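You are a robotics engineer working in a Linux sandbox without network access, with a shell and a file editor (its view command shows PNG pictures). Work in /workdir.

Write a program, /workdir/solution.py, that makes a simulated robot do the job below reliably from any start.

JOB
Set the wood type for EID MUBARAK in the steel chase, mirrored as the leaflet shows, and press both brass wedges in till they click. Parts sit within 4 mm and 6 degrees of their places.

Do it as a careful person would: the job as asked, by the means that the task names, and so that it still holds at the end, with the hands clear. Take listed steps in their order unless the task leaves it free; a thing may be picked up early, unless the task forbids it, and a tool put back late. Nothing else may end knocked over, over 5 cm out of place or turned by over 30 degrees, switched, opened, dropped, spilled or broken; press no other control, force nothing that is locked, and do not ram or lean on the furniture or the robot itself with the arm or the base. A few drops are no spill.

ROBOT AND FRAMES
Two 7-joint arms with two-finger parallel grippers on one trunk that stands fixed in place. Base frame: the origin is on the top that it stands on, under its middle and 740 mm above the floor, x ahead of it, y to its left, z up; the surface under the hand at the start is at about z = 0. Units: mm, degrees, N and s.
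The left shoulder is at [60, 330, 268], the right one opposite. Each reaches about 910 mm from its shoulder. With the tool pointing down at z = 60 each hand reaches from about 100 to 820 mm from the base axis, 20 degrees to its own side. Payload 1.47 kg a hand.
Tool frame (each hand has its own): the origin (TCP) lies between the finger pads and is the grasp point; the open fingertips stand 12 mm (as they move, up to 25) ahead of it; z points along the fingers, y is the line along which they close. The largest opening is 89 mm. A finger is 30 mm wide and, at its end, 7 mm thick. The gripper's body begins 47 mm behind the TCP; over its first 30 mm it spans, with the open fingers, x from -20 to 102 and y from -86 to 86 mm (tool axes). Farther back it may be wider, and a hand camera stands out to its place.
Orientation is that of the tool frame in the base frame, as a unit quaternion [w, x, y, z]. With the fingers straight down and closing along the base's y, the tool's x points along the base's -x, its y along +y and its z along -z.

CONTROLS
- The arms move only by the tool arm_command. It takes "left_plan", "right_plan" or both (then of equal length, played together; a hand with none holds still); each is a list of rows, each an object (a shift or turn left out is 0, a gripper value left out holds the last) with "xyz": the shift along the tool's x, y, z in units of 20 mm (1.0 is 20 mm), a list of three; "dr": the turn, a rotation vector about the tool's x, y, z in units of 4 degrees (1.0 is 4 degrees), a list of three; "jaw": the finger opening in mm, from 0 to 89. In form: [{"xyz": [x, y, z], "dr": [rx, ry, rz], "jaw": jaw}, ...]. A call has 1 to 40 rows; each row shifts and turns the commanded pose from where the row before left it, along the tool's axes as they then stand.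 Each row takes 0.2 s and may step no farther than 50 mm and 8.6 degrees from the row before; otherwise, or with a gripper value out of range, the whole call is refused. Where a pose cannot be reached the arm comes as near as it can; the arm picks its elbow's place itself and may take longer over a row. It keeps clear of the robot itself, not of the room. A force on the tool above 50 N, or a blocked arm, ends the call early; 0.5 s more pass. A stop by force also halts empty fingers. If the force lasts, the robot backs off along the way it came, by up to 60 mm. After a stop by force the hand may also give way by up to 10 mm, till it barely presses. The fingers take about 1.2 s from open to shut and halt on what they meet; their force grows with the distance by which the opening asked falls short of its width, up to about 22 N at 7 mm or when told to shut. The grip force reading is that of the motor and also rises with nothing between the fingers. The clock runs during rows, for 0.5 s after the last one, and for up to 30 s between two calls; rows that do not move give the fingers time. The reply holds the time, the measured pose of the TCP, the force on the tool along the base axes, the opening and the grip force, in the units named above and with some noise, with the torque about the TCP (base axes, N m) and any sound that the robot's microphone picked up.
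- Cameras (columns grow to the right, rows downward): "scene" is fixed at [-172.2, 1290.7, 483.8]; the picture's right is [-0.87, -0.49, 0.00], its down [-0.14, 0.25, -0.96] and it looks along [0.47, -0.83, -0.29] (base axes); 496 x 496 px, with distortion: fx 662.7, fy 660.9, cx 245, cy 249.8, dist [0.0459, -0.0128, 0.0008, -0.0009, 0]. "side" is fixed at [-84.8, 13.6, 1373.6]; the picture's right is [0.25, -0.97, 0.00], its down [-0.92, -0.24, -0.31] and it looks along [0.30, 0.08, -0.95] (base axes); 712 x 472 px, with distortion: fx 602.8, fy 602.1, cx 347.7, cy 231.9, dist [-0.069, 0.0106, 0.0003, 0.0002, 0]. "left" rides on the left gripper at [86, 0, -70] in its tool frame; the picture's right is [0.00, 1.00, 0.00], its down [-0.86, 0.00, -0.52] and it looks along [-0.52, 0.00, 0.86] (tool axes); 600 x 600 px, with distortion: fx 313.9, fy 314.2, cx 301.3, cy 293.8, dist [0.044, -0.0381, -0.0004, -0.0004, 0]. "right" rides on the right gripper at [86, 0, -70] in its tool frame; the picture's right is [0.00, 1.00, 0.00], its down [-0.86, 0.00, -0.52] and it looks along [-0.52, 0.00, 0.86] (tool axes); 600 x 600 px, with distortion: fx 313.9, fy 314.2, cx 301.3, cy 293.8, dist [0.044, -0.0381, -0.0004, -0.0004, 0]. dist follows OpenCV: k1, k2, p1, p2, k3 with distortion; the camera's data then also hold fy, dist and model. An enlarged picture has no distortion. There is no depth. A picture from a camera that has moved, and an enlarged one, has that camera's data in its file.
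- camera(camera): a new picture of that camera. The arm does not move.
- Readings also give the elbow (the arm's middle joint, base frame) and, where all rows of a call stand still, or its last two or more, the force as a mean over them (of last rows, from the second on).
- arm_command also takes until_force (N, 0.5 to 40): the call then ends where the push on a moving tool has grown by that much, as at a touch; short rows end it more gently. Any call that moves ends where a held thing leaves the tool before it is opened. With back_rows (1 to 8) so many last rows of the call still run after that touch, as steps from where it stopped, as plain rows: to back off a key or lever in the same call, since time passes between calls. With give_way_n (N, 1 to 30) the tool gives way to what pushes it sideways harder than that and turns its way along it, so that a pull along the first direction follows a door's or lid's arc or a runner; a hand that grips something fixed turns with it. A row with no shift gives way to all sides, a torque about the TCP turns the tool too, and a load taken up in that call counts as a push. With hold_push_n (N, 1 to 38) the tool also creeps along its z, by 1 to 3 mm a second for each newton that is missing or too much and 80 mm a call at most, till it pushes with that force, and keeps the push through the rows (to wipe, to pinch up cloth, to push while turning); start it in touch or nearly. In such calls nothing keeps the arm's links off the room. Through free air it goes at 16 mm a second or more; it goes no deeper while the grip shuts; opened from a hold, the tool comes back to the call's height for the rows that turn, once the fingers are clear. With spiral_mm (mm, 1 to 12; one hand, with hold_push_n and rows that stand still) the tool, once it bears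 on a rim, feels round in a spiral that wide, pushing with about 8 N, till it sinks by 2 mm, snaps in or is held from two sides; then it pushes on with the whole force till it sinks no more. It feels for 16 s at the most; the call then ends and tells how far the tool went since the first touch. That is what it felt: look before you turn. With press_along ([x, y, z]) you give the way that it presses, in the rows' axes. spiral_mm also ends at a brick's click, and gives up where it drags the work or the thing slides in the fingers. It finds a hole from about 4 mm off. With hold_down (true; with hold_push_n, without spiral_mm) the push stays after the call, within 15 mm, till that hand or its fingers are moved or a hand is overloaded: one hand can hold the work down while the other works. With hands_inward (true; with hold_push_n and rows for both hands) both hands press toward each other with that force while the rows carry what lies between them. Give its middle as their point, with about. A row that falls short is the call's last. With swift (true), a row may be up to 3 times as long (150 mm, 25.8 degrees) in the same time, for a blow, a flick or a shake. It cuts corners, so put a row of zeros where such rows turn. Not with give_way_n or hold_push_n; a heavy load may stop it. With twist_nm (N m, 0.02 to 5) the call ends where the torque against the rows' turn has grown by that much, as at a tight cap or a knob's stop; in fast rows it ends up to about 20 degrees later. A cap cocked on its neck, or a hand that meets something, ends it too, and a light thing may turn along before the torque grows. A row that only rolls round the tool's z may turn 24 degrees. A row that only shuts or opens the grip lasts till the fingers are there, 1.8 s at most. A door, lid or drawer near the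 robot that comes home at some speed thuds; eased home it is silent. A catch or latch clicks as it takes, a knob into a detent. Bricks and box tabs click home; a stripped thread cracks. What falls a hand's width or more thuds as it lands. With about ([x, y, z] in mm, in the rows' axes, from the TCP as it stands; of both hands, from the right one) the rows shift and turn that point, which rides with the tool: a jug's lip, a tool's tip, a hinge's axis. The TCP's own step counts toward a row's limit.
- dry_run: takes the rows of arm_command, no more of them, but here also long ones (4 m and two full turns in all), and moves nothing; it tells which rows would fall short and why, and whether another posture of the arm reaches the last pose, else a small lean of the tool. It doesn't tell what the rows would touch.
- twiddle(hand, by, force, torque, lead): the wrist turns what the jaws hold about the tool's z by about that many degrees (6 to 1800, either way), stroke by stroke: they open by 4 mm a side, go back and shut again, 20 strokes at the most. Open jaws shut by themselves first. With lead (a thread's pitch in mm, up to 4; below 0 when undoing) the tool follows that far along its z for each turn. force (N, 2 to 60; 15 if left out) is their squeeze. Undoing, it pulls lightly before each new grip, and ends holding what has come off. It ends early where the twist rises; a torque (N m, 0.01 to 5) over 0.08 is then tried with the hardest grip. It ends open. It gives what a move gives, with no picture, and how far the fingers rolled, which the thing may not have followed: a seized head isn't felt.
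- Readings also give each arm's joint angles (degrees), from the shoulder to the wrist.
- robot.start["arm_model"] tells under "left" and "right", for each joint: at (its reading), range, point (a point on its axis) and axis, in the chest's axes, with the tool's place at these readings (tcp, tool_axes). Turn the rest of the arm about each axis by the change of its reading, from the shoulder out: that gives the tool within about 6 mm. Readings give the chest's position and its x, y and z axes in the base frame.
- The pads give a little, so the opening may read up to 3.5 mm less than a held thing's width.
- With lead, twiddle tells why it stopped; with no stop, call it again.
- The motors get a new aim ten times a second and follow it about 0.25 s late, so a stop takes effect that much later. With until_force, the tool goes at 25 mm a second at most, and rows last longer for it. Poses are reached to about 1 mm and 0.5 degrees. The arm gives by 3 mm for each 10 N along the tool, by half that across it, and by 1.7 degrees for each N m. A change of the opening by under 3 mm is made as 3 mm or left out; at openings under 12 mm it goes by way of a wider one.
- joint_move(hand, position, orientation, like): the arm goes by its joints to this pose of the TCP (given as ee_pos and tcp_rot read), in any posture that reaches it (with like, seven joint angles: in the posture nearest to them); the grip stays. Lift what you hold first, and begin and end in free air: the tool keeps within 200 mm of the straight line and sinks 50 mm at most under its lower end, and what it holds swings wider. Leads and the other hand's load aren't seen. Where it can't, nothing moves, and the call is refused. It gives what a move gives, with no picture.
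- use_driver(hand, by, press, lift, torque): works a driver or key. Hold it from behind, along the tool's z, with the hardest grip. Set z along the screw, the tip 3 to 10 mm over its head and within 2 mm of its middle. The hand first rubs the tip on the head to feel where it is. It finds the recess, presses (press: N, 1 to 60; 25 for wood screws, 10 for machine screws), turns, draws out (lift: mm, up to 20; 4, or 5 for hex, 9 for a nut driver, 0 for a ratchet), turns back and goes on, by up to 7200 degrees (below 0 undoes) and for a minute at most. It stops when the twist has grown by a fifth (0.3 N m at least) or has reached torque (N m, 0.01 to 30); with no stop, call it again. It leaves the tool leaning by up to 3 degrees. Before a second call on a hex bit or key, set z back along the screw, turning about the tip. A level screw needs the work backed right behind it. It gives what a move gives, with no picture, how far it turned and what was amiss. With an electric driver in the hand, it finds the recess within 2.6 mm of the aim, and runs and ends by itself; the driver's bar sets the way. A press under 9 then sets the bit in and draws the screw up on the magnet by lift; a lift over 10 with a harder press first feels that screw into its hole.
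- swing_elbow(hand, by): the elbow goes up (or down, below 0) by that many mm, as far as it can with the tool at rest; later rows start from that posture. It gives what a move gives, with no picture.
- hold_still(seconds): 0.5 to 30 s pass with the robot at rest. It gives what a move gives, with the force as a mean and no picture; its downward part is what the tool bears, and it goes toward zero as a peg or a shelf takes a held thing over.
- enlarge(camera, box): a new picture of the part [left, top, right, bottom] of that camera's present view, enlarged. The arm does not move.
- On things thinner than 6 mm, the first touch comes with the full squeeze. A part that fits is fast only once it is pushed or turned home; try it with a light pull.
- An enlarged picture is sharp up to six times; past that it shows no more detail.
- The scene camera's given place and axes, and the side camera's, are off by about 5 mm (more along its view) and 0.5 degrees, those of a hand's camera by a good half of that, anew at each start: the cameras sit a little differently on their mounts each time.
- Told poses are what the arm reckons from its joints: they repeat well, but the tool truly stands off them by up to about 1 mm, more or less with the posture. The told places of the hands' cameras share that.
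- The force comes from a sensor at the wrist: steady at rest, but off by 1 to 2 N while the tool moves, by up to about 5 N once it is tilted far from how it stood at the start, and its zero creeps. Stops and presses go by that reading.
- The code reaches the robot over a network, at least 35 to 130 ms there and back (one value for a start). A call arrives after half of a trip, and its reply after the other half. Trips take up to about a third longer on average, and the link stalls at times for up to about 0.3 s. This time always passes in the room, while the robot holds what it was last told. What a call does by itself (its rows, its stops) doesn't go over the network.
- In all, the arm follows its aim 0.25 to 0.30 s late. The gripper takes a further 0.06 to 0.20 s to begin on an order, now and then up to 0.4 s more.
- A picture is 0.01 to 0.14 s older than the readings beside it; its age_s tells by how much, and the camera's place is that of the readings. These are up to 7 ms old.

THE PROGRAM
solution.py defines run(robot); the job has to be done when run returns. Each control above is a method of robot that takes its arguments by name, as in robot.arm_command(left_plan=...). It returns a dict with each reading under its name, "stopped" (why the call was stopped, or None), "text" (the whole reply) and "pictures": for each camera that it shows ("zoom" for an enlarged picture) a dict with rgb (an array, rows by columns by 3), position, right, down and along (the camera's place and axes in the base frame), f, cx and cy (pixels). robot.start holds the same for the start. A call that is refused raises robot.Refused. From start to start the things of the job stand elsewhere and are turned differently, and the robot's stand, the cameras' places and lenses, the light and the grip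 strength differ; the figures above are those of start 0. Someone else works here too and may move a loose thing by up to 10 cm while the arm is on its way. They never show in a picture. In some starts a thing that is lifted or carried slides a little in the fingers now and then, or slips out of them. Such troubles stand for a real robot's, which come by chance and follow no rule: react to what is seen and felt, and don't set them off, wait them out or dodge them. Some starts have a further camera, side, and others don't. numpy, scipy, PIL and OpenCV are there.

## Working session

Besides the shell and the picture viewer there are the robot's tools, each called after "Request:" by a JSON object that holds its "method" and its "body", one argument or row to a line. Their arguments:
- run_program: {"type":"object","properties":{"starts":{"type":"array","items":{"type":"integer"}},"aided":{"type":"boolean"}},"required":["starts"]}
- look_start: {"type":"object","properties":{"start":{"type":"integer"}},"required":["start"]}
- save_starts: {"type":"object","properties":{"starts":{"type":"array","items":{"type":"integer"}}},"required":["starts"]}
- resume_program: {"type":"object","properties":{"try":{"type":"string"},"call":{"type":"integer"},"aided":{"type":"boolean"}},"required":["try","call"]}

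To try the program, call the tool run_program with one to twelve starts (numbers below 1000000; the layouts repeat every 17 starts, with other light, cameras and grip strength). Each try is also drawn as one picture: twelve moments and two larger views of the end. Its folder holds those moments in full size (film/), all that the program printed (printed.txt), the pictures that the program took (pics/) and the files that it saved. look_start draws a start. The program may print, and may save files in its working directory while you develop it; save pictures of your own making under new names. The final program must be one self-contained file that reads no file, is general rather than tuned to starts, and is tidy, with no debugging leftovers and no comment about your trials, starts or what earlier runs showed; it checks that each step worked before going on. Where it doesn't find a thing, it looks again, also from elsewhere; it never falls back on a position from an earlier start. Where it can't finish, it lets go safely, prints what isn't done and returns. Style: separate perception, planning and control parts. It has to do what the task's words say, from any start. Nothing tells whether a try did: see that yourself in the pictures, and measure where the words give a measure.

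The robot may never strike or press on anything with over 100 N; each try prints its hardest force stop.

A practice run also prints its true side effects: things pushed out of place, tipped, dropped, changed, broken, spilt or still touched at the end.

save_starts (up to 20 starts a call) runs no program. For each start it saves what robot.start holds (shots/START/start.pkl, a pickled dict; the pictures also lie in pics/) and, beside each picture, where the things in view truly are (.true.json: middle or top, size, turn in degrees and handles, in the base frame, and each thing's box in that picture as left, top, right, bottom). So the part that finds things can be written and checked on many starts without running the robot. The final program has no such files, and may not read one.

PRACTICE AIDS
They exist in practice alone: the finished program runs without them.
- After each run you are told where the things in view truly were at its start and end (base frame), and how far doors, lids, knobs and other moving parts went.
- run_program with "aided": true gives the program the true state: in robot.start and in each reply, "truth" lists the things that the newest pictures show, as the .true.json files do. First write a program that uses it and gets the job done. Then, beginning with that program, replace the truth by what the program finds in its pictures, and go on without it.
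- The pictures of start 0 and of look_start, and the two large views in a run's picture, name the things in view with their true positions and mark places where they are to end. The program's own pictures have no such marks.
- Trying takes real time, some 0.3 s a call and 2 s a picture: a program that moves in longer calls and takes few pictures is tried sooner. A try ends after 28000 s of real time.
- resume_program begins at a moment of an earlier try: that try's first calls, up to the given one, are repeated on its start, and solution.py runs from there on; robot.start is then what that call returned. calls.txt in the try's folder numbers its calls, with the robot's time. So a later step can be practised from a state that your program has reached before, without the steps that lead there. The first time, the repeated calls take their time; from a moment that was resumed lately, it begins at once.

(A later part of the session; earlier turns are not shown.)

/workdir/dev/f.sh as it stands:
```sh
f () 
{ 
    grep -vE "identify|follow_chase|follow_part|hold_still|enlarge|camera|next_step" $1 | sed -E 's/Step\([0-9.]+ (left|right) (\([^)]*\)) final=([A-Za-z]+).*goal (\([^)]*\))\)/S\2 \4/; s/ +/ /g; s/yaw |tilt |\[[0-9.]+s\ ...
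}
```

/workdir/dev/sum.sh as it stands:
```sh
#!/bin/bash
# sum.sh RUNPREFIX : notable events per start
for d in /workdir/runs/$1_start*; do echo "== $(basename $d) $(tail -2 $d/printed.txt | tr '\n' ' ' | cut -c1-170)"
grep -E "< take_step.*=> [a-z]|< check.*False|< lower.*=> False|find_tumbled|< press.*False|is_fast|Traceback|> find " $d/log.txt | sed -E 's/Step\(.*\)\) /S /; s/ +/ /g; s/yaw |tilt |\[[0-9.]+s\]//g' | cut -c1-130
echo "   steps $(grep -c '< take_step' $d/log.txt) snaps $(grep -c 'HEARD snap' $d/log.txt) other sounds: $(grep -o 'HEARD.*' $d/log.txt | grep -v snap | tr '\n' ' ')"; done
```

Request:
{"method": "run_program", "body": {
  "starts": [32,33,34,35,36,37,38,39,40,41,42,43]
}}

```text
start 32: the program ran to its end; ended at 635 s after 436 calls; force stops 0; side effects: none; picture: runs/024_start32/film.png
truly, at the start (base frame, mm): steel type chase middle [344.0, 206.0, 8.0], turned 2.0 degrees; crescent type block middle [310.0, 79.0, 12.0], turned 90.0 degrees; letter e type block middle [188.0, 406.0, 12.0], turned -38.0 degrees; letter i type block middle [272.0, -138.0, 12.0], turned 105.0 degrees; letter d type block middle [134.0, 225.0, 12.0], turned 124.0 degrees; star type block middle [112.0, 471.0, 12.0], turned 124.0 degrees; letter m type block middle [136.0, -29.0, 12.0], turned 82.0 degrees; letter u type block middle [285.0, 532.0, 12.0], turned 173.0 degrees; letter b type block middle [250.0, -75.0, 20.0], turned 139.0 degrees; letter a type block middle [489.0, -43.0, 16.0], turned 6.0 degrees; letter r type block middle [412.0, 502.0, 16.0], turned -15.0 degrees; letter a type block middle [380.0, -130.0, 12.0], turned 23.0 degrees; letter k type block middle [273.0, 473.0, 20.0], turned -107.0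 degrees; brass wedge middle [307.0, 335.0, 10.0], turned -113.0 degrees; brass wedge middle [129.0, 54.0, 8.0], turned -147.0 degrees; type board middle [345.0, -38.0, 4.0], turned -90.0 degrees
truly, at the end (base frame, mm): steel type chase middle [344.0, 206.0, 8.0], turned 2.0 degrees; crescent type block middle [399.0, 236.0, 17.0], turned 2.0 degrees; letter e type block middle [372.0, 235.0, 17.0], turned 2.0 degrees; letter i type block middle [355.0, 234.0, 17.0], turned 2.0 degrees; letter d type block middle [335.0, 234.0, 17.0], turned 2.0 degrees; star type block middle [306.0, 233.0, 17.0], turned 2.0 degrees; letter m type block middle [437.0, 181.0, 17.0], turned 2.0 degrees; letter u type block middle [405.0, 180.0, 17.0], turned 2.0 degrees; letter b type block middle [379.0, 180.0, 17.0], turned 2.0 degrees; letter a type block middle [352.0, 179.0, 17.0], turned 2.0 degrees; letter r type block middle [324.0, 178.0, 17.0], turned 2.0 degrees; letter a type block middle [297.0, 177.0, 17.0], turned 2.0 degrees; letter k type block middle [268.0, 176.0, 17.0], turned 2.0 degrees; brass wedge middle [280.0, 232.0, 15.0], turned -179.0 degrees; brass wedge middle [244.0, 175.0, 15.0], turned 2.0 degrees; type leaflet middle [602.0, 218.0, 133.0], turned -93.0 degrees
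Done: the type is set and both wedges are pressed home.
sim 635 s, real 940 s, 432 calls

start 33: the program ran to its end; ended at 563 s after 382 calls; force stops 0; side effects: none; picture: runs/024_start33/film.png
truly, at the start (base frame, mm): steel type chase middle [367.0, 27.0, 8.0], turned -179.0 degrees; crescent type block middle [455.0, -111.0, 12.0], turned -173.0 degrees; letter e type block middle [549.0, 295.0, 12.0], turned -99.0 degrees; letter i type block middle [94.0, -197.0, 12.0], turned -79.0 degrees; letter d type block middle [486.0, 144.0, 15.0], turned 162.0 degrees; star type block middle [364.0, 296.0, 17.0], turned -179.0 degrees; letter m type block middle [333.0, -119.0, 12.0], turned -113.0 degrees; letter u type block middle [126.0, 149.0, 12.0], turned 45.0 degrees; letter b type block middle [219.0, -329.0, 15.0], turned -159.0 degrees; letter a type block middle [252.0, -119.0, 12.0], turned 105.0 degrees; letter r type block middle [160.0, 224.0, 12.0], turned -3.0 degrees; letter a type block middle [170.0, 41.0, 12.0], turned 115.0 degrees; letter k type block middle [374.0, 229.0, 20.0], turned -87.0 degrees; brass wedge middle [479.0, 249.0, 15.0], turned 0.0 degrees; brass wedge middle [346.0, -298.0, 16.0], turned 28.0 degrees; type board middle [354.0, -246.0, 4.0], turned -84.0 degrees
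truly, at the end (base frame, mm): steel type chase middle [367.0, 27.0, 8.0], turned -179.0 degrees; crescent type block middle [312.0, -2.0, 17.0], turned -179.0 degrees; letter e type block middle [339.0, -1.0, 17.0], turned -179.0 degrees; letter i type block middle [357.0, -1.0, 17.0], turned 1.0 degrees; letter d type block middle [377.0, -1.0, 17.0], turned -179.0 degrees; star type block middle [406.0, -1.0, 17.0], turned -179.0 degrees; letter m type block middle [276.0, 53.0, 17.0], turned -179.0 degrees; letter u type block middle [307.0, 54.0, 17.0], turned -179.0 degrees; letter b type block middle [333.0, 54.0, 17.0], turned -179.0 degrees; letter a type block middle [415.0, 55.0, 17.0], turned -179.0 degrees; letter r type block middle [388.0, 55.0, 17.0], turned -179.0 degrees; letter a type block middle [360.0, 55.0, 17.0], turned -179.0 degrees; letter k type block middle [445.0, 56.0, 17.0], turned -179.0 degrees; brass wedge middle [431.0, 0.0, 15.0], turned -179.0 degrees; brass wedge middle [468.0, 56.0, 15.0], turned -179.0 degrees; type leaflet middle [611.0, -26.0, 133.0], turned -90.0 degrees
truly, parts that move: door lever turns from 0 (shut) to 40 (open) degrees: -0 at the start, -0 to -0 on the way, -0 at the end
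Done: the type is set and both wedges are pressed home.
sim 563 s, real 835 s, 381 calls

start 34: the program ran to its end; ended at 661 s after 428 calls; force stops 0; side effects: none; picture: runs/024_start34/film.png
truly, at the start (base frame, mm): steel type chase middle [264.0, 226.0, 8.0], turned 4.0 degrees; crescent type block middle [524.0, -71.0, 12.0], turned 82.0 degrees; letter e type block middle [131.0, 420.0, 12.0], turned 150.0 degrees; letter i type block middle [335.0, -202.0, 12.0], turned 22.0 degrees; letter d type block middle [315.0, 347.0, 20.0], turned -38.0 degrees; star type block middle [458.0, 395.0, 20.0], turned 93.0 degrees; letter m type block middle [406.0, -23.0, 20.0], turned -110.0 degrees; letter u type block middle [518.0, 507.0, 12.0], turned -161.0 degrees; letter b type block middle [279.0, 84.0, 12.0], turned 96.0 degrees; letter a type block middle [468.0, 93.0, 12.0], turned 140.0 degrees; letter r type block middle [444.0, 181.0, 12.0], turned -58.0 degrees; letter a type block middle [425.0, -93.0, 20.0], turned 131.0 degrees; letter k type block middle [293.0, 388.0, 20.0], turned -5.0 degrees; brass wedge middle [341.0, 527.0, 8.0], turned 80.0 degrees; brass wedge middle [458.0, 256.0, 8.0], turned 166.0 degrees; type board middle [354.0, 403.0, 4.0], turned -90.0 degrees
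truly, at the end (base frame, mm): steel type chase middle [264.0, 226.0, 8.0], turned 4.0 degrees; crescent type block middle [317.0, 258.0, 17.0], turned 4.0 degrees; letter e type block middle [291.0, 256.0, 17.0], turned 4.0 degrees; letter i type block middle [273.0, 254.0, 17.0], turned 4.0 degrees; letter d type block middle [254.0, 253.0, 17.0], turned 4.0 degrees; star type block middle [224.0, 251.0, 17.0], turned 4.0 degrees; letter m type block middle [357.0, 205.0, 17.0], turned 4.0 degrees; letter u type block middle [326.0, 202.0, 17.0], turned 4.0 degrees; letter b type block middle [300.0, 200.0, 17.0], turned 4.0 degrees; letter a type block middle [273.0, 198.0, 17.0], turned 4.0 degrees; letter r type block middle [246.0, 196.0, 17.0], turned 4.0 degrees; letter a type block middle [218.0, 194.0, 17.0], turned 4.0 degrees; letter k type block middle [189.0, 192.0, 17.0], turned 4.0 degrees; brass wedge middle [165.0, 190.0, 15.0], turned 4.0 degrees; brass wedge middle [199.0, 249.0, 15.0], turned 5.0 degrees; type board middle [354.0, 403.0, 4.0], turned -90.0 degrees
Done: the type is set and both wedges are pressed home.
sim 661 s, real 983 s, 426 calls

start 35: the program ran to its end; ended at 808 s after 536 calls; force stops 0; side effects: none; picture: runs/024_start35/film.png
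truly, at the start (base frame, mm): steel type chase middle [329.0, 98.0, 8.0], turned -92.0 degrees; crescent type block middle [458.0, -8.0, 12.0], turned 17.0 degrees; letter e type block middle [473.0, 420.0, 16.0], turned 123.0 degrees; letter i type block middle [435.0, 181.0, 12.0], turned 121.0 degrees; letter d type block middle [193.0, 173.0, 12.0], turned -97.0 degrees; star type block middle [116.0, 138.0, 12.0], turned 154.0 degrees; letter m type block middle [338.0, -266.0, 12.0], turned -129.0 degrees; letter u type block middle [396.0, 333.0, 20.0], turned 173.0 degrees; letter b type block middle [527.0, -170.0, 12.0], turned 78.0 degrees; letter a type block middle [244.0, -181.0, 20.0], turned 93.0 degrees; letter r type block middle [262.0, 421.0, 20.0], turned 118.0 degrees; letter a type block middle [455.0, 81.0, 12.0], turned -115.0 degrees; letter k type block middle [201.0, -8.0, 12.0], turned 123.0 degrees; brass wedge middle [434.0, 278.0, 16.0], turned 65.0 degrees; brass wedge middle [492.0, 196.0, 8.0], turned 19.0 degrees; type leaflet middle [619.0, 90.0, 133.0], turned -90.0 degrees
truly, at the end (base frame, mm): steel type chase middle [329.0, 98.0, 8.0], turned -92.0 degrees; crescent type block middle [355.0, 42.0, 17.0], turned -92.0 degrees; letter e type block middle [356.0, 68.0, 17.0], turned -92.0 degrees; letter i type block middle [357.0, 86.0, 17.0], turned -92.0 degrees; letter d type block middle [358.0, 105.0, 17.0], turned -92.0 degrees; star type block middle [359.0, 135.0, 17.0], turned -92.0 degrees; letter m type block middle [298.0, 8.0, 17.0], turned -92.0 degrees; letter u type block middle [299.0, 39.0, 17.0], turned -92.0 degrees; letter b type block middle [300.0, 65.0, 17.0], turned -92.0 degrees; letter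 a type block middle [303.0, 148.0, 17.0], turned -92.0 degrees; letter r type block middle [302.0, 120.0, 17.0], turned -92.0 degrees; letter a type block middle [301.0, 92.0, 17.0], turned -92.0 degrees; letter k type block middle [304.0, 177.0, 17.0], turned -92.0 degrees; brass wedge middle [305.0, 200.0, 15.0], turned -92.0 degrees; brass wedge middle [360.0, 160.0, 15.0], turned 88.0 degrees; type board middle [356.0, 360.0, 4.0], turned -102.0 degrees
Done: the type is set and both wedges are pressed home.
sim 808 s, real 1169 s, 533 calls

start 36: the program ran to its end; ended at 787 s after 496 calls; force stops 0; side effects: none; picture: runs/024_start36/film.png
truly, at the start (base frame, mm): steel type chase middle [379.0, -12.0, 8.0], turned -103.0 degrees; crescent type block middle [170.0, -296.0, 12.0], turned -76.0 degrees; letter e type block middle [330.0, 194.0, 20.0], turned -152.0 degrees; letter i type block middle [179.0, -78.0, 12.0], turned -151.0 degrees; letter d type block middle [179.0, 144.0, 12.0], turned -167.0 degrees; star type block middle [513.0, 326.0, 12.0], turned 72.0 degrees; letter m type block middle [222.0, 21.0, 12.0], turned 71.0 degrees; letter u type block middle [148.0, 254.0, 12.0], turned -50.0 degrees; letter b type block middle [241.0, -39.0, 12.0], turned 68.0 degrees; letter a type block middle [495.0, -264.0, 16.0], turned -29.0 degrees; letter r type block middle [565.0, 249.0, 12.0], turned -156.0 degrees; letter a type block middle [126.0, -19.0, 12.0], turned -42.0 degrees; letter k type block middle [463.0, 253.0, 20.0], turned 109.0 degrees; brass wedge middle [227.0, 242.0, 16.0], turned -51.0 degrees; brass wedge middle [273.0, -310.0, 16.0], turned 166.0 degrees; type board middle [350.0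, -253.0, 4.0], turned -87.0 degrees
truly, at the end (base frame, mm): steel type chase middle [379.0, -12.0, 8.0], turned -103.0 degrees; crescent type block middle [393.0, -72.0, 17.0], turned -103.0 degrees; letter e type block middle [400.0, -46.0, 17.0], turned -103.0 degrees; letter i type block middle [404.0, -29.0, 17.0], turned 77.0 degrees; letter d type block middle [408.0, -10.0, 17.0], turned -103.0 degrees; star type block middle [415.0, 19.0, 17.0], turned -103.0 degrees; letter m type block middle [331.0, -94.0, 17.0], turned -103.0 degrees; letter u type block middle [338.0, -64.0, 17.0], turned -103.0 degrees; letter b type block middle [344.0, -38.0, 17.0], turned -103.0 degrees; letter a type block middle [363.0, 42.0, 17.0], turned -103.0 degrees; letter r type block middle [357.0, 15.0, 17.0], turned -103.0 degrees; letter a type block middle [350.0, -12.0, 17.0], turned -103.0 degrees; letter k type block middle [370.0, 70.0, 17.0], turned -103.0 degrees; brass wedge middle [421.0, 43.0, 15.0], turned 77.0 degrees; brass wedge middle [375.0, 93.0, 15.0], turned -103.0 degrees; type leaflet middle [619.0, -10.0, 133.0], turned -90.0 degrees
Done: the type is set and both wedges are pressed home.
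sim 787 s, real 1236 s, 494 calls

start 37: the program ran to its end; ended at 566 s after 371 calls; force stops 0; side effects: none; picture: runs/024_start37/film.png
truly, at the start (base frame, mm): steel type chase middle [330.0, 1.0, 8.0], turned -88.0 degrees; crescent type block middle [185.0, 8.0, 12.0], turned 84.0 degrees; letter e type block middle [429.0, 318.0, 20.0], turned 48.0 degrees; letter i type block middle [468.0, -187.0, 12.0], turned 176.0 degrees; letter d type block middle [150.0, 79.0, 12.0], turned 171.0 degrees; star type block middle [207.0, 133.0, 12.0], turned 124.0 degrees; letter m type block middle [375.0, -372.0, 12.0], turned -25.0 degrees; letter u type block middle [135.0, 266.0, 12.0], turned 58.0 degrees; letter b type block middle [380.0, -293.0, 20.0], turned -42.0 degrees; letter a type block middle [281.0, -199.0, 20.0], turned -38.0 degrees; letter r type block middle [439.0, 89.0, 12.0], turned -173.0 degrees; letter a type block middle [306.0, -292.0, 20.0], turned 84.0 degrees; letter k type block middle [452.0, 262.0, 20.0], turned -167.0 degrees; brass wedge middle [212.0, -62.0, 8.0], turned 21.0 degrees; brass wedge middle [459.0, -53.0, 8.0], turned -93.0 degrees; type leaflet middle [619.0, -10.0, 133.0], turned -90.0 degrees
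truly, at the end (base frame, mm): steel type chase middle [330.0, 1.0, 8.0], turned -88.0 degrees; crescent type block middle [360.0, -54.0, 17.0], turned -88.0 degrees; letter e type block middle [359.0, -27.0, 17.0], turned -88.0 degrees; letter i type block middle [359.0, -10.0, 17.0], turned -88.0 degrees; letter d type block middle [358.0, 10.0, 17.0], turned -88.0 degrees; star type block middle [357.0, 39.0, 17.0], turned -88.0 degrees; letter m type block middle [306.0, -92.0, 17.0], turned -88.0 degrees; letter u type block middle [304.0, -60.0, 17.0], turned -88.0 degrees; letter b type block middle [304.0, -34.0, 17.0], turned -88.0 degrees; letter a type block middle [303.0, -7.0, 17.0], turned -88.0 degrees; letter r type block middle [302.0, 20.0, 17.0], turned -88.0 degrees; letter a type block middle [301.0, 48.0, 17.0], turned -88.0 degrees; letter k type block middle [299.0, 78.0, 17.0], turned -88.0 degrees; brass wedge middle [299.0, 101.0, 15.0], turned -88.0 degrees; brass wedge middle [356.0, 64.0, 15.0], turned -89.0 degrees; type board middle [343.0, 261.0, 4.0], turned -91.0 degrees
Done: the type is set and both wedges are pressed home.
sim 566 s, real 814 s, 371 calls

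start 38: the program ran to its end; ended at 578 s after 393 calls; force stops 0; side effects: none; picture: runs/024_start38/film.png
truly, at the start (base frame, mm): steel type chase middle [345.0, -10.0, 8.0], turned -90.0 degrees; crescent type block middle [519.0, -300.0, 12.0], turned -26.0 degrees; letter e type block middle [193.0, -7.0, 12.0], turned 90.0 degrees; letter i type block middle [165.0, -98.0, 12.0], turned -52.0 degrees; letter d type block middle [416.0, 315.0, 12.0], turned -48.0 degrees; star type block middle [465.0, 104.0, 12.0], turned 144.0 degrees; letter m type block middle [150.0, -244.0, 12.0], turned 80.0 degrees; letter u type block middle [485.0, 177.0, 17.0], turned 127.0 degrees; letter b type block middle [232.0, -115.0, 12.0], turned -146.0 degrees; letter a type block middle [325.0, -211.0, 20.0], turned 116.0 degrees; letter r type block middle [237.0, 329.0, 12.0], turned 166.0 degrees; letter a type block middle [262.0, -326.0, 16.0], turned -123.0 degrees; letter k type block middle [95.0, 143.0, 12.0], turned 123.0 degrees; brass wedge middle [184.0, 116.0, 8.0], turned 114.0 degrees; brass wedge middle [392.0, -297.0, 16.0], turned -99.0 degrees; type leaflet middle [615.0, -13.0, 133.0], turned -90.0 degrees
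truly, at the end (base frame, mm): steel type chase middle [345.0, -10.0, 8.0], turned -90.0 degrees; crescent type block middle [373.0, -65.0, 17.0], turned -90.0 degrees; letter e type block middle [373.0, -39.0, 17.0], turned -90.0 degrees; letter i type block middle [373.0, -21.0, 17.0], turned 90.0 degrees; letter d type block middle [373.0, -2.0, 17.0], turned -90.0 degrees; star type block middle [373.0, 28.0, 17.0], turned -90.0 degrees; letter m type block middle [317.0, -101.0, 17.0], turned -90.0 degrees; letter u type block middle [317.0, -70.0, 17.0], turned -90.0 degrees; letter b type block middle [317.0, -44.0, 17.0], turned -90.0 degrees; letter a type block middle [317.0, -17.0, 17.0], turned -90.0 degrees; letter r type block middle [317.0, 11.0, 17.0], turned -90.0 degrees; letter a type block middle [317.0, 39.0, 17.0], turned -90.0 degrees; letter k type block middle [317.0, 68.0, 17.0], turned -90.0 degrees; brass wedge middle [373.0, 53.0, 15.0], turned -90.0 degrees; brass wedge middle [317.0, 91.0, 15.0], turned -90.0 degrees; type board middle [345.0, -238.0, 4.0], turned -90.0 degrees
truly, parts that move: door lever turns from 0 (shut) to 40 (open) degrees: -0 at the start, -0 to -0 on the way, -0 at the end
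Done: the type is set and both wedges are pressed home.
sim 578 s, real 848 s, 393 calls

start 39: the program ran to its end; ended at 566 s after 357 calls; force stops 0; side effects: none; picture: runs/024_start39/film.png
truly, at the start (base frame, mm): steel type chase middle [199.0, 143.0, 8.0], turned -88.0 degrees; crescent type block middle [324.0, -44.0, 20.0], turned 74.0 degrees; letter e type block middle [353.0, 120.0, 12.0], turned 90.0 degrees; letter i type block middle [150.0, -173.0, 12.0], turned -113.0 degrees; letter d type block middle [383.0, 323.0, 20.0], turned 14.0 degrees; star type block middle [375.0, 445.0, 18.0], turned 56.0 degrees; letter m type block middle [139.0, -38.0, 12.0], turned -147.0 degrees; letter u type block middle [84.0, 442.0, 12.0], turned 39.0 degrees; letter b type block middle [377.0, -197.0, 12.0], turned 15.0 degrees; letter a type block middle [397.0, 59.0, 12.0], turned 57.0 degrees; letter r type block middle [318.0, 243.0, 12.0], turned -11.0 degrees; letter a type block middle [193.0, -100.0, 20.0], turned 109.0 degrees; letter k type block middle [364.0, 188.0, 12.0], turned -87.0 degrees; brass wedge middle [303.0, 492.0, 8.0], turned 160.0 degrees; brass wedge middle [328.0, 34.0, 8.0], turned -167.0 degrees; type leaflet middle [569.0, 95.0, 133.0], turned -91.0 degrees
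truly, at the end (base frame, mm): steel type chase middle [199.0, 143.0, 8.0], turned -88.0 degrees; crescent type block middle [229.0, 89.0, 17.0], turned -88.0 degrees; letter e type block middle [229.0, 115.0, 17.0], turned -88.0 degrees; letter i type block middle [228.0, 133.0, 17.0], turned 92.0 degrees; letter d type block middle [227.0, 152.0, 17.0], turned -88.0 degrees; star type block middle [226.0, 182.0, 17.0], turned -88.0 degrees; letter m type block middle [175.0, 50.0, 17.0], turned -88.0 degrees; letter u type block middle [174.0, 82.0, 17.0], turned -88.0 degrees; letter b type block middle [173.0, 108.0, 17.0], turned -88.0 degrees; letter a type block middle [169.0, 190.0, 17.0], turned -88.0 degrees; letter r type block middle [170.0, 162.0, 17.0], turned -88.0 degrees; letter a type block middle [172.0, 135.0, 17.0], turned -88.0 degrees; letter k type block middle [168.0, 219.0, 17.0], turned -88.0 degrees; brass wedge middle [167.0, 243.0, 15.0], turned -88.0 degrees; brass wedge middle [225.0, 207.0, 15.0], turned -88.0 degrees; type board middle [295.0, -88.0, 4.0], turned -90.0 degrees
Done: the type is set and both wedges are pressed home.
sim 565 s, real 821 s, 354 calls

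start 40: the program ran to its end; ended at 529 s after 362 calls; force stops 0; side effects: none; picture: runs/024_start40/film.png
truly, at the start (base frame, mm): steel type chase middle [224.0, 65.0, 8.0], turned 0.0 degrees; crescent type block middle [466.0, 15.0, 12.0], turned 19.0 degrees; letter e type block middle [375.0, 173.0, 12.0], turned 23.0 degrees; letter i type block middle [144.0, -136.0, 12.0], turned -102.0 degrees; letter d type block middle [395.0, 41.0, 12.0], turned 91.0 degrees; star type block middle [421.0, 380.0, 20.0], turned -24.0 degrees; letter m type block middle [298.0, -256.0, 12.0], turned -151.0 degrees; letter u type block middle [318.0, 374.0, 20.0], turned -131.0 degrees; letter b type block middle [323.0, -150.0, 20.0], turned 4.0 degrees; letter a type block middle [393.0, -98.0, 20.0], turned 168.0 degrees; letter r type block middle [219.0, 185.0, 12.0], turned -104.0 degrees; letter a type block middle [180.0, -64.0, 12.0], turned -98.0 degrees; letter k type block middle [190.0, 295.0, 20.0], turned 108.0 degrees; brass wedge middle [271.0, 187.0, 8.0], turned 167.0 degrees; brass wedge middle [408.0, -9.0, 8.0], turned 38.0 degrees; type board middle [345.0, -138.0, 4.0], turned -90.0 degrees
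truly, at the end (base frame, mm): steel type chase middle [224.0, 65.0, 8.0], turned 0.0 degrees; crescent type block middle [279.0, 93.0, 17.0], turned 0.0 degrees; letter e type block middle [253.0, 93.0, 17.0], turned 0.0 degrees; letter i type block middle [235.0, 93.0, 17.0], turned -180.0 degrees; letter d type block middle [216.0, 93.0, 17.0], turned 0.0 degrees; star type block middle [186.0, 92.0, 17.0], turned 0.0 degrees; letter m type block middle [316.0, 37.0, 17.0], turned 0.0 degrees; letter u type block middle [284.0, 37.0, 17.0], turned 0.0 degrees; letter b type block middle [258.0, 37.0, 17.0], turned 0.0 degrees; letter a type block middle [175.0, 37.0, 17.0], turned 0.0 degrees; letter r type block middle [203.0, 37.0, 17.0], turned 0.0 degrees; letter a type block middle [231.0, 37.0, 17.0], turned 0.0 degrees; letter k type block middle [146.0, 37.0, 17.0], turned 0.0 degrees; brass wedge middle [161.0, 92.0, 15.0], turned 0.0 degrees; brass wedge middle [123.0, 36.0, 15.0], turned 0.0 degrees; type board middle [345.0, -138.0, 4.0], turned -90.0 degrees
Done: the type is set and both wedges are pressed home.
sim 529 s, real 771 s, 362 calls

start 41: the program ran to its end; ended at 642 s after 442 calls; force stops 0; side effects: none; picture: runs/024_start41/film.png
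truly, at the start (base frame, mm): steel type chase middle [345.0, -10.0, 8.0], turned -90.0 degrees; crescent type block middle [156.0, -81.0, 12.0], turned -58.0 degrees; letter e type block middle [452.0, 207.0, 20.0], turned 1.0 degrees; letter i type block middle [434.0, -180.0, 20.0], turned 92.0 degrees; letter d type block middle [214.0, 339.0, 12.0], turned -162.0 degrees; star type block middle [234.0, 23.0, 12.0], turned -3.0 degrees; letter m type block middle [228.0, 109.0, 12.0], turned -124.0 degrees; letter u type block middle [239.0, 216.0, 18.0], turned 28.0 degrees; letter b type block middle [148.0, -239.0, 12.0], turned 83.0 degrees; letter a type block middle [473.0, 49.0, 12.0], turned 83.0 degrees; letter r type block middle [467.0, 106.0, 12.0], turned -114.0 degrees; letter a type block middle [419.0, -345.0, 12.0], turned 80.0 degrees; letter k type block middle [483.0, 280.0, 20.0], turned 68.0 degrees; brass wedge middle [164.0, 242.0, 8.0], turned 150.0 degrees; brass wedge middle [230.0, -75.0, 8.0], turned 93.0 degrees; type board middle [377.0, 239.0, 4.0], turned -90.0 degrees
truly, at the end (base frame, mm): steel type chase middle [345.0, -10.0, 8.0], turned -90.0 degrees; crescent type block middle [373.0, -65.0, 17.0], turned -90.0 degrees; letter e type block middle [373.0, -39.0, 17.0], turned -90.0 degrees; letter i type block middle [373.0, -21.0, 17.0], turned -90.0 degrees; letter d type block middle [373.0, -2.0, 17.0], turned -90.0 degrees; star type block middle [373.0, 28.0, 17.0], turned -90.0 degrees; letter m type block middle [317.0, -101.0, 17.0], turned -90.0 degrees; letter u type block middle [317.0, -70.0, 17.0], turned -90.0 degrees; letter b type block middle [317.0, -44.0, 17.0], turned -90.0 degrees; letter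 a type block middle [317.0, -17.0, 17.0], turned -90.0 degrees; letter r type block middle [317.0, 11.0, 17.0], turned -90.0 degrees; letter a type block middle [317.0, 38.0, 17.0], turned -90.0 degrees; letter k type block middle [317.0, 68.0, 17.0], turned -91.0 degrees; brass wedge middle [317.0, 91.0, 15.0], turned -90.0 degrees; brass wedge middle [373.0, 53.0, 15.0], turned 90.0 degrees; type board middle [345.0, -238.0, 4.0], turned -90.0 degrees
Done: the type is set and both wedges are pressed home.
sim 642 s, real 949 s, 441 calls

start 42: the program ran to its end; ended at 616 s after 432 calls; force stops 0; side effects: none; picture: runs/024_start42/film.png
truly, at the start (base frame, mm): steel type chase middle [417.0, 394.0, 8.0], turned 140.0 degrees; crescent type block middle [249.0, 390.0, 12.0], turned -53.0 degrees; letter e type block middle [664.0, 517.0, 20.0], turned -135.0 degrees; letter i type block middle [487.0, 99.0, 12.0], turned 24.0 degrees; letter d type block middle [528.0, 203.0, 12.0], turned 96.0 degrees; star type block middle [731.0, 442.0, 20.0], turned 128.0 degrees; letter m type block middle [399.0, 234.0, 12.0], turned -136.0 degrees; letter u type block middle [583.0, 698.0, 12.0], turned 176.0 degrees; letter b type block middle [301.0, 59.0, 20.0], turned -179.0 degrees; letter a type block middle [634.0, 302.0, 12.0], turned 149.0 degrees; letter r type block middle [472.0, 560.0, 12.0], turned -70.0 degrees; letter a type block middle [312.0, 107.0, 20.0], turned -42.0 degrees; letter k type block middle [815.0, 452.0, 20.0], turned 88.0 degrees; brass wedge middle [755.0, 582.0, 10.0], turned 38.0 degrees; brass wedge middle [554.0, 262.0, 8.0], turned 74.0 degrees; type board middle [293.0, 157.0, 4.0],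 turned -148.0 degrees
truly, at the end (base frame, mm): steel type chase middle [417.0, 394.0, 8.0], turned 140.0 degrees; crescent type block middle [357.0, 408.0, 17.0], turned 140.0 degrees; letter e type block middle [377.0, 391.0, 17.0], turned 140.0 degrees; letter i type block middle [391.0, 380.0, 17.0], turned 140.0 degrees; letter d type block middle [406.0, 368.0, 17.0], turned 140.0 degrees; star type block middle [429.0, 349.0, 17.0], turned 141.0 degrees; letter m type block middle [364.0, 474.0, 17.0], turned 140.0 degrees; letter u type block middle [389.0, 454.0, 17.0], turned 140.0 degrees; letter b type block middle [408.0, 438.0, 17.0], turned 141.0 degrees; letter a type block middle [429.0, 420.0, 17.0], turned 141.0 degrees; letter r type block middle [451.0, 403.0, 17.0], turned 141.0 degrees; letter a type block middle [472.0, 385.0, 17.0], turned 141.0 degrees; letter k type block middle [495.0, 367.0, 17.0], turned 140.0 degrees; brass wedge middle [513.0, 352.0, 15.0], turned -40.0 degrees; brass wedge middle [448.0, 333.0, 15.0], turned 140.0 degrees; type board middle [293.0, 157.0, 4.0], turned -148.0 degrees
Done: the type is set and both wedges are pressed home.
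sim 616 s, real 917 s, 432 calls

start 43: the program ran to its end; ended at 681 s after 443 calls; force stops 0; side effects: none; picture: runs/024_start43/film.png
truly, at the start (base frame, mm): steel type chase middle [324.0, 94.0, 8.0], turned -88.0 degrees; crescent type block middle [155.0, 41.0, 12.0], turned -95.0 degrees; letter e type block middle [443.0, 130.0, 12.0], turned 133.0 degrees; letter i type block middle [205.0, 22.0, 12.0], turned 44.0 degrees; letter d type block middle [305.0, 302.0, 20.0], turned -170.0 degrees; star type block middle [383.0, 436.0, 12.0], turned 66.0 degrees; letter m type block middle [458.0, -263.0, 12.0], turned 63.0 degrees; letter u type block middle [164.0, 280.0, 12.0], turned 156.0 degrees; letter b type block middle [113.0, -172.0, 12.0], turned -91.0 degrees; letter a type block middle [272.0, -148.0, 20.0], turned -104.0 degrees; letter r type block middle [204.0, 148.0, 12.0], turned -155.0 degrees; letter a type block middle [136.0, 115.0, 12.0], turned 47.0 degrees; letter k type block middle [187.0, 444.0, 12.0], turned -167.0 degrees; brass wedge middle [489.0, 315.0, 12.0], turned 0.0 degrees; brass wedge middle [274.0, -71.0, 16.0], turned -89.0 degrees; type board middle [309.0, -122.0, 4.0], turned -90.0 degrees
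truly, at the end (base frame, mm): steel type chase middle [214.0, 50.0, 8.0], turned -97.0 degrees; crescent type block middle [235.0, -8.0, 17.0], turned -97.0 degrees; letter e type block middle [238.0, 19.0, 17.0], turned -97.0 degrees; letter i type block middle [240.0, 36.0, 17.0], turned -97.0 degrees; letter d type block middle [243.0, 55.0, 17.0], turned -97.0 degrees; star type block middle [247.0, 85.0, 17.0], turned -97.0 degrees; letter m type block middle [176.0, -37.0, 17.0], turned -97.0 degrees; letter u type block middle [179.0, -6.0, 17.0], turned -97.0 degrees; letter b type block middle [182.0, 20.0, 17.0], turned -97.0 degrees; letter a type block middle [192.0, 102.0, 17.0], turned -97.0 degrees; letter r type block middle [189.0, 74.0, 17.0], turned -97.0 degrees; letter a type block middle [186.0, 47.0, 17.0], turned -97.0 degrees; letter k type block middle [195.0, 131.0, 17.0], turned -97.0 degrees; brass wedge middle [249.0, 110.0, 15.0], turned -97.0 degrees; brass wedge middle [198.0, 154.0, 15.0], turned -97.0 degrees; type board middle [290.0, -155.0, 4.0], turned -92.0 degrees
Done: the type is set and both wedges are pressed home.
sim 681 s, real 1031 s, 442 calls
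```

```bash
cd /workdir; dev/sum.sh 024; grep "follow_chase.*True" runs/024_start43/log.txt | sed -E 's/ +/ /g; s/\[[0-9.]+s\]//; s/< follow_chase pic//' | awk '{x=$0; gsub(/[()]/,"",x); n=split(x,a," "); px=a[n-6]; py=a[n-5]; if ((px-ox)^2+(py-oy)^2>9) print; ox=px; oy=py}'
```

```text
== 024_start32 Done: the type is set and both wedges are pressed home. sim 635 s, real 940 s, 432 calls 
 26 27.5 > find fn
 105 142.4 < take_step D(134.3 225.2 11.6 123.5 0.0) S => unreachable  
 136 196.0 < take_step star(111.7 471.5 11.5 123.7 0.0) S => missed  
 154 219.4 < take_step star(202.5 441.8 60.0 89.3 0.2) S => lost  
 236 345.2 < take_step M(431.7 183.0 60.5 2.1 0.3) S => lost  
   steps 21 snaps 2 other sounds: 
== 024_start33 Done: the type is set and both wedges are pressed home. sim 563 s, real 835 s, 381 calls 
 34 42.9 > find fn
   steps 17 snaps 2 other sounds: 
== 024_start34 Done: the type is set and both wedges are pressed home. sim 661 s, real 983 s, 426 calls 
 29 30.1 > find fn
 53 76.8 < take_step E(130.6 420.2 11.6 150.4 0.0) S => unreachable  
 137 212.4 < take_step star(458.6 394.6 20.2 93.3 0.0) S => elsewhere  
 206 324.8 < take_step wedge(367.5 96.2 10.2 77.6 0.4) S => missed  
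   steps 21 snaps 2 other sounds: 
== 024_start35 Done: the type is set and both wedges are pressed home. sim 808 s, real 1169 s, 533 calls 
 36 44.0 > find fn
 122 185.4 < take_step star(114.8 137.8 11.5 153.2 0.0) S => missed  
 192 284.7 < take_step wedge(465.6 175.2 59.2 -101.9 1.0) S => lost  
 309 459.4 < take_step U(337.8 156.3 60.2 -130.1 0.3) S => lost  
   steps 26 snaps 2 other sounds: 
== 024_start36 Done: the type is set and both wedges are pressed home. sim 787 s, real 1236 s, 494 calls 
 29 34.4 > find fn
 134 191.5 < take_step star(513.4 324.8 11.5 72.3 0.0) S => missed  
 139 219.9 < take_step star(143.5 -246.1 19.5 39.2 26.4) S => unreachable  
 146 258.1 < take_step star(143.5 -246.1 19.5 39.2 26.4) S => elsewhere  
 150 263.4 < find_tumbled pic star [143.5, -246.1, 19.5] 108 => None  
 153 268.2 < find_tumbled pic star [143.5, -246.1, 19.5] 108 => None  
 158 279.5 < find_tumbled pic star [143.5, -246.1, 19.5] 108 => None  
 162 288.1 < find_tumbled pic star [143.5, -246.1, 19.5] 108 => None  
 168 302.3 < find_tumbled pic star [143.5, -246.1, 19.5] 108 => None  
 168 302.3 > find fn [143.5, -246.1, 19.5]
   steps 23 snaps 2 other sounds: 
== 024_start37 Done: the type is set and both wedges are pressed home. sim 566 s, real 814 s, 371 calls 
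 27 30.3 > find fn
 90 128.8 < take_step D(150.0 78.8 11.5 171.6 0.0) S => missed  
   steps 18 snaps 2 other sounds: 
== 024_start38 Done: the type is set and both wedges are pressed home. sim 578 s, real 848 s, 393 calls 
 35 38.9 > find fn
   steps 17 snaps 2 other sounds: 
== 024_start39 Done: the type is set and both wedges are pressed home. sim 565 s, real 821 s, 354 calls 
 29 33.5 > find fn
   steps 16 snaps 2 other sounds: 
== 024_start40 Done: the type is set and both wedges are pressed home. sim 529 s, real 771 s, 362 calls 
 31 35.5 > find fn
   steps 17 snaps 2 other sounds: 
== 024_start41 Done: the type is set and both wedges are pressed home. sim 642 s, real 949 s, 441 calls 
 32 34.2 > find fn
 70 92.0 > find fn None
 179 245.0 < take_step wedge?(190.8 16.5 10.2 -89.8 0.4) S => unreachable  
 277 392.6 < take_step U(159.4 143.1 11.9 26.1 0.1) S => unreachable  
   steps 20 snaps 2 other sounds: 
== 024_start42 Done: the type is set and both wedges are pressed home. sim 616 s, real 917 s, 432 calls 
 30 38.1 > find fn
 153 211.6 < take_step wedge(553.1 261.7 7.3 62.0 90.0) S => missed  
   steps 21 snaps 2 other sounds: 
== 024_start43 Done: the type is set and both wedges are pressed home. sim 681 s, real 1031 s, 442 calls 
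 31 35.5 > find fn
 275 424.5 < take_step A(126.9 111.9 11.5 54.9 0.0) S => elsewhere  
 314 480.7 < take_step A(270.8 -147.5 19.5 -103.6 0.0) S => elsewhere  
   steps 22 snaps 2 other sounds: 
 0 0.0  => True  (323.6 91.9 -1.6 yaw -87.5 tilt 0.1)
 184 285.0  => True  (213.4 50.3 -0.2 yaw -96.6 tilt 0.0)
```

View /workdir/runs/024_start43/film.png

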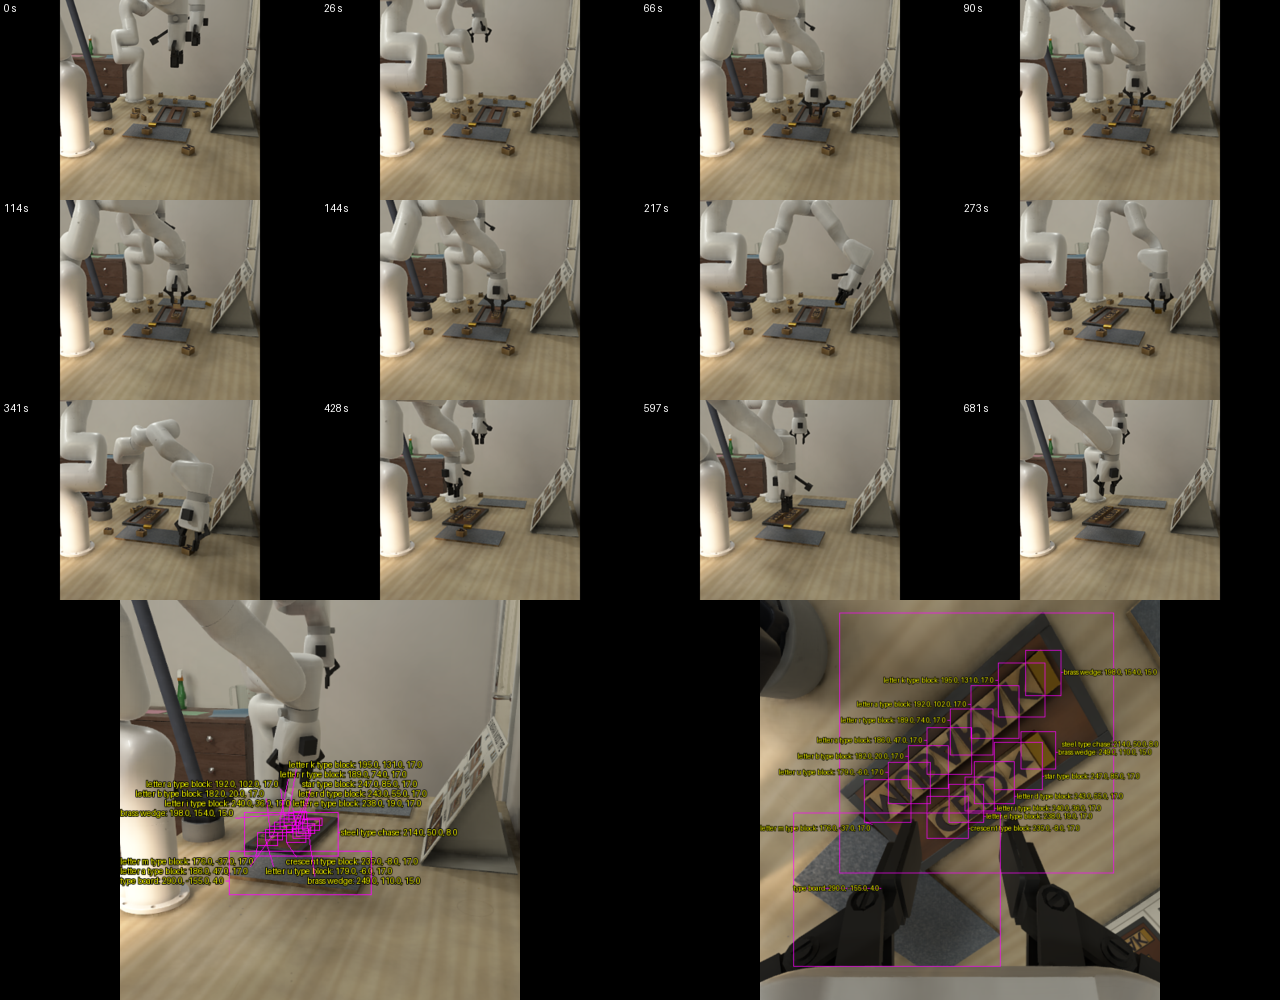

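```bash
cd /workdir; source dev/f.sh; f runs/024_start43/log.txt 128 186 200 | grep -v misfit; grep "follow_chase" runs/024_start43/log.txt | awk '$1>=120 && $1<=186' | cut -c1-120
```

```text
 128 184.5 . joi left n=0 [355.0, 111.9, 137.3] o=42.0 F [-0.2, -0.2, 0.1] q [31, -16, 1, 152, 18, 39, -72] 
 128 184.5 < travel left [30.7, -16.2, 1.4, 152.1, 18.6, 38.6, -72.0] (354.8 111.5 137.2 -90.0 166.9) => True  
 130 185.7 < check list5 => True  
 130 185.7 > fill slot:wedge
 130 185.7 > take_step wedge(489.4 314.6 11.5 5.7 85.9) S(2, 300, 0) (448.0 176.0 7.5 -129.5 90.0)
 131 203.9 . joi left n=0 [466.6, 325.2, 108.1] o=42.0 F [-0.3, -0.4, 0.1] q [1, -8, -2, 152, 18, 21, -25] 
 131 203.9 < travel left [-0.8, -7.5, 0.6, 152.5, 18.1, 21.4, -25.2] (466.3 325.4 108.2 -8.4 164.1) => True  
 135 206.6 . arm left n=1 jaw=34.0 [466.6, 325.2, 108.2] o=33.9 F [-0.2, -0.4, 0.4] q [1, -8, -1, 153, 18, 21, -24] 
 136 210.1 . arm left n=3 [483.0, 316.1, 38.6] o=33.9 F [-0.4, -0.3, 0.1] q [0, 8, 3, 151, 12, 7, -19] 
 137 211.5 . arm left n=1 jaw=11.0 [483.0, 316.1, 38.6] o=20.7 F [-0.2, 0.2, 0.5] q [1, 8, 2, 151, 10, 7, -17] 
 138 212.5 . arm left n=2 [482.6, 315.6, 88.0] o=20.7 F [-0.5, 0.0, -0.5] q [2, -1, 0, 150, 6, 17, -14] 
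 138 212.5 < pick wedge(488.4 315.7 60.5 -11.8 90.4) S(2, 300, 0) (448.0 176.0 7.5 -129.5 90.0)   
 140 216.7 . arm left n=17 [458.0, 182.8, 76.6] o=20.7 F [-0.1, 0.1, -0.5] q [6, 20, 4, 118, 22, 65, -148] 
 140 216.7 < carry left wedge(448.0 176.0 51.5 -179.0 90.0) (458.0 183.0 76.7 -145.0 150.0) (458.0 183.0 32.7 -145.0 150.0) => True  
 142 217.9 < follow_held pic wedge(447.5 175.8 51.5 35.9 90.0) (457.5 182.8 77.2 -145.0 150.2) => True  
 143 221.5 . arm left n=14 [456.9, 181.4, 33.1] o=20.7 F [-0.4, 0.1, -0.8] q [4, 24, 7, 121, 21, 57, -148] 
 143 221.5 < lower wedge(448.0 176.0 6.5 3.4 90.0) S(2, 300, 0) (448.0 176.0 7.5 -129.5 90.0) (457.2 182.5 33.6 -144.7 152.2) => True  
 143 221.5 < put wedge(448.0 176.0 6.5 3.4 90.0) S(2, 300, 0) (448.0 176.0 7.5 -129.5 90.0) => True  
 144 222.8 . arm left n=1 jaw=28.7 [456.9, 181.4, 33.0] o=28.8 F [-0.3, -0.1, 0.0] q [4, 24, 7, 121, 21, 57, -148] 
 145 224.0 . arm left n=3 [456.8, 181.6, 97.3] o=28.8 F [-0.5, -0.2, 0.5] q [4, 16, 7, 120, 20, 65, -145] 
 147 225.2 < take_step wedge(447.9 175.1 7.3 -57.3 89.5) S(2, 300, 0) (448.0 176.0 7.5 -129.5 90.0)   
 147 225.2 > take_step wedge(447.9 175.1 7.3 -57.3 89.5) S(1, 60, 0) (448.0 176.0 10.5 105.0 0.0)
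 148 230.0 . joi left n=0 [343.1, 755.0, 247.4] o=28.8 F [-0.4, -0.3, 0.1] q [-10, -17, -50, 142, -47, 13, -139] 
 149 233.1 . joi left n=0 [418.0, 218.9, 93.5] o=28.8 F [-0.3, -0.3, 0.1] q [-16, 8, 7, 142, -120, -29, -117] 
 149 233.1 < travel left [-22.6, 8.4, 13.9, 142.2, -121.2, -28.7, -116.4] (417.2 218.8 93.6 125.0 150.5) => True  
 153 235.9 . arm left n=1 jaw=47.0 [417.9, 220.1, 93.4] o=46.8 F [-0.2, -0.4, 0.0] q [-16, 8, 7, 142, -120, -29, -117] 
 154 239.5 . arm left n=3 [437.0, 190.3, 30.8] o=46.8 F [-0.1, 0.1, 0.0] q [-29, 21, 22, 148, -83, -19, -159] 
 155 241.7 . arm left n=1 jaw=24.0 [436.5, 189.5, 31.0] o=33.6 F [-0.4, 0.2, -0.2] q [-28, 21, 22, 149, -82, -19, -159] 
 156 242.8 . arm left n=2 [436.2, 190.0, 79.1] o=33.6 F [-1.0, 0.4, -0.3] q [-21, 13, 17, 140, -115, -25, -120] 
 156 242.8 < pick wedge(447.2 174.5 56.4 116.6 90.6) S(1, 60, 0) (448.0 176.0 10.5 105.0 0.0)   
 157 243.7 . arm left n=1 [437.4, 189.6, 104.7] o=33.6 F [-0.2, -0.5, -0.7] q [-17, 10, 14, 137, -123, -28, -109] 
 158 246.6 . joi left n=0 [182.5, 53.4, 172.6] o=33.6 F [-0.2, -0.2, -0.7] q [-59, 75, 68, 146, -165, -32, -23] 
 158 246.6 REFUSED joint_move it found no way there; nothing moved
 159 249.1 . joi left n=0 [536.2, 189.9, 309.9] o=33.6 F [-0.1, -0.5, -1.0] q [-88, 61, 84, 140, -89, -16, -73] 
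 160 251.4 . joi left n=0 [441.6, 199.0, 97.2] o=33.6 F [-0.5, -0.5, -0.9] q [-95, 66, 76, 156, -16, 14, -84] 
 160 251.4 < travel left [-94.6, 65.8, 76.0, 155.6, -15.2, 14.6, -84.9] (441.9 198.7 97.7 -75.0 120.0) [(-4.0 0.0 29.4 180.0 120.0) [7.5, 17.0, 10.5]] => True  
 161 252.2 . arm left n=1 [441.8, 199.0, 72.5] o=33.6 F [-0.3, -0.8, -0.7] q [-92, 68, 71, 155, -18, 12, -86] 
 161 252.2 < carry left wedge(448.0 176.0 54.5 105.0 0.0) (441.9 198.7 72.7 -75.0 120.0) (441.9 198.7 28.7 -75.0 120.0) => True  
 163 253.4 < follow_held pic wedge(448.1 176.9 53.1 105.1 2.6) (441.8 199.0 72.3 -74.7 119.9) => True  
 164 257.0 . arm left n=14 [441.6, 197.6, 29.9] o=33.6 F [-0.3, -0.5, -0.2] q [-85, 68, 63, 153, -20, 8, -88] 
 164 257.0 < lower wedge(448.0 176.0 9.5 105.0 0.0) S(1, 60, 0) (448.0 176.0 10.5 105.0 0.0) (442.0 197.3 30.7 -74.8 122.5) => True  
 164 257.0 < put wedge(448.0 176.0 9.5 105.0 0.0) S(1, 60, 0) (448.0 176.0 10.5 105.0 0.0) => True  
 165 258.2 . arm left n=1 jaw=41.6 [441.6, 197.6, 29.9] o=41.7 F [-0.5, -0.4, 0.0] q [-85, 68, 63, 153, -20, 8, -88] 
 166 259.4 . arm left n=3 [441.6, 197.9, 93.3] o=41.7 F [-0.1, -0.3, 0.3] q [-94, 64, 76, 156, -17, 14, -82] 
 168 260.6 < take_step wedge(447.9 176.1 10.2 105.0 0.5) S(1, 60, 0) (448.0 176.0 10.5 105.0 0.0)   
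 168 260.6 > take_step wedge(447.9 176.1 10.2 105.0 0.5) S(1, 0, 0) (349.2 157.8 15.0 -87.6 0.1)
 169 264.2 . joi left n=0 [281.9, -127.0, 191.9] o=41.7 F [-0.7, -0.9, -0.1] q [-39, 11, 93, 151, -28, -17, -86] 
 170 266.4 . joi left n=0 [451.5, 168.4, 109.8] o=41.7 F [-0.3, -0.4, -0.1] q [-29, 3, 52, 136, -4, 42, -49] 
 170 266.4 < travel left [-29.7, 3.0, 52.5, 136.2, -4.1, 42.5, -49.2] (450.3 167.5 109.5 -75.0 179.5) => True  
 174 269.7 . arm left n=1 jaw=47.0 [450.6, 167.2, 109.6] o=46.8 F [-0.1, -0.1, 0.0] q [-29, 3, 52, 136, -4, 42, -49] 
 175 273.2 . arm left n=3 [449.3, 169.4, 37.8] o=46.8 F [-0.7, 0.0, 0.0] q [-23, 16, 44, 139, -20, 30, -38] 
 176 274.4 . arm left n=1 jaw=24.0 [449.2, 169.5, 37.9] o=33.6 F [-0.9, 0.1, 0.1] q [-23, 16, 44, 139, -20, 30, -38] 
 177 275.6 . arm left n=2 [449.6, 169.7, 87.1] o=33.6 F [-0.4, 0.4, -0.7] q [-29, 6, 51, 139, -6, 37, -49] 
 177 275.6 < pick wedge(447.6 176.5 59.3 104.7 1.3) S(1, 0, 0) (349.2 157.8 15.0 -87.6 0.1)   
 179 280.6 . arm left n=21 [348.5, 164.8, 85.9] o=33.6 F [-0.3, 0.0, -0.8] q [-28, -21, 61, 154, 29, 41, 100] 
 179 280.6 < carry left wedge(349.2 157.1 59.0 -87.6 0.1) (348.9 165.1 86.4 92.4 179.9) (348.9 165.1 42.4 92.4 179.9) => True  
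 181 281.7 < follow_held pic wedge(348.9 157.1 58.3 -87.9 1.9) (348.8 164.8 86.0 92.1 179.7) => True  
 182 283.8 . arm left n=4 [348.7, 165.3, 176.4] o=33.6 F [-0.6, -0.2, -0.9] q [-22, -34, 48, 147, 29, 62, 98] 
 186 287.3 . arm left n=5 [248.8, 116.7, 87.2] o=33.6 F [-0.1, 0.0, -0.6] q [-6, -38, 62, 161, 42, 50, 101] 
 186 287.3 < carry left wedge(248.4 109.3 59.3 -96.6 0.0) (249.2 116.1 87.2 83.4 178.1) (249.2 116.1 43.2 83.4 178.1) => True  
 121  173.5       < follow_chase pic => True [0.0s] (323.6 94.9 -1.2 yaw -87.7 tilt 0.3)
 127  182.1     < follow_chase pic => True [0.0s] (323.5 95.3 -0.9 yaw -87.6 tilt 0.4)
 130  185.7   < follow_chase pic => True [0.0s] (323.7 94.4 -1.4 yaw -87.6 tilt 0.4)
 133  205.1       < follow_chase pic => False [0.0s] 
 147  225.2     < follow_chase pic => True [0.0s] (323.8 93.4 -0.4 yaw -87.6 tilt 0.1)
 151  234.2       < follow_chase pic => False [0.0s] 
 168  260.6     < follow_chase pic => False [0.0s] 
 172  267.6       < follow_chase pic => False [0.0s] 
 181  281.7       < follow_chase pic => False [0.5s] 
 184  285.0       < follow_chase pic => True [0.5s] (213.4 50.3 -0.2 yaw -96.6 tilt 0.0)
```

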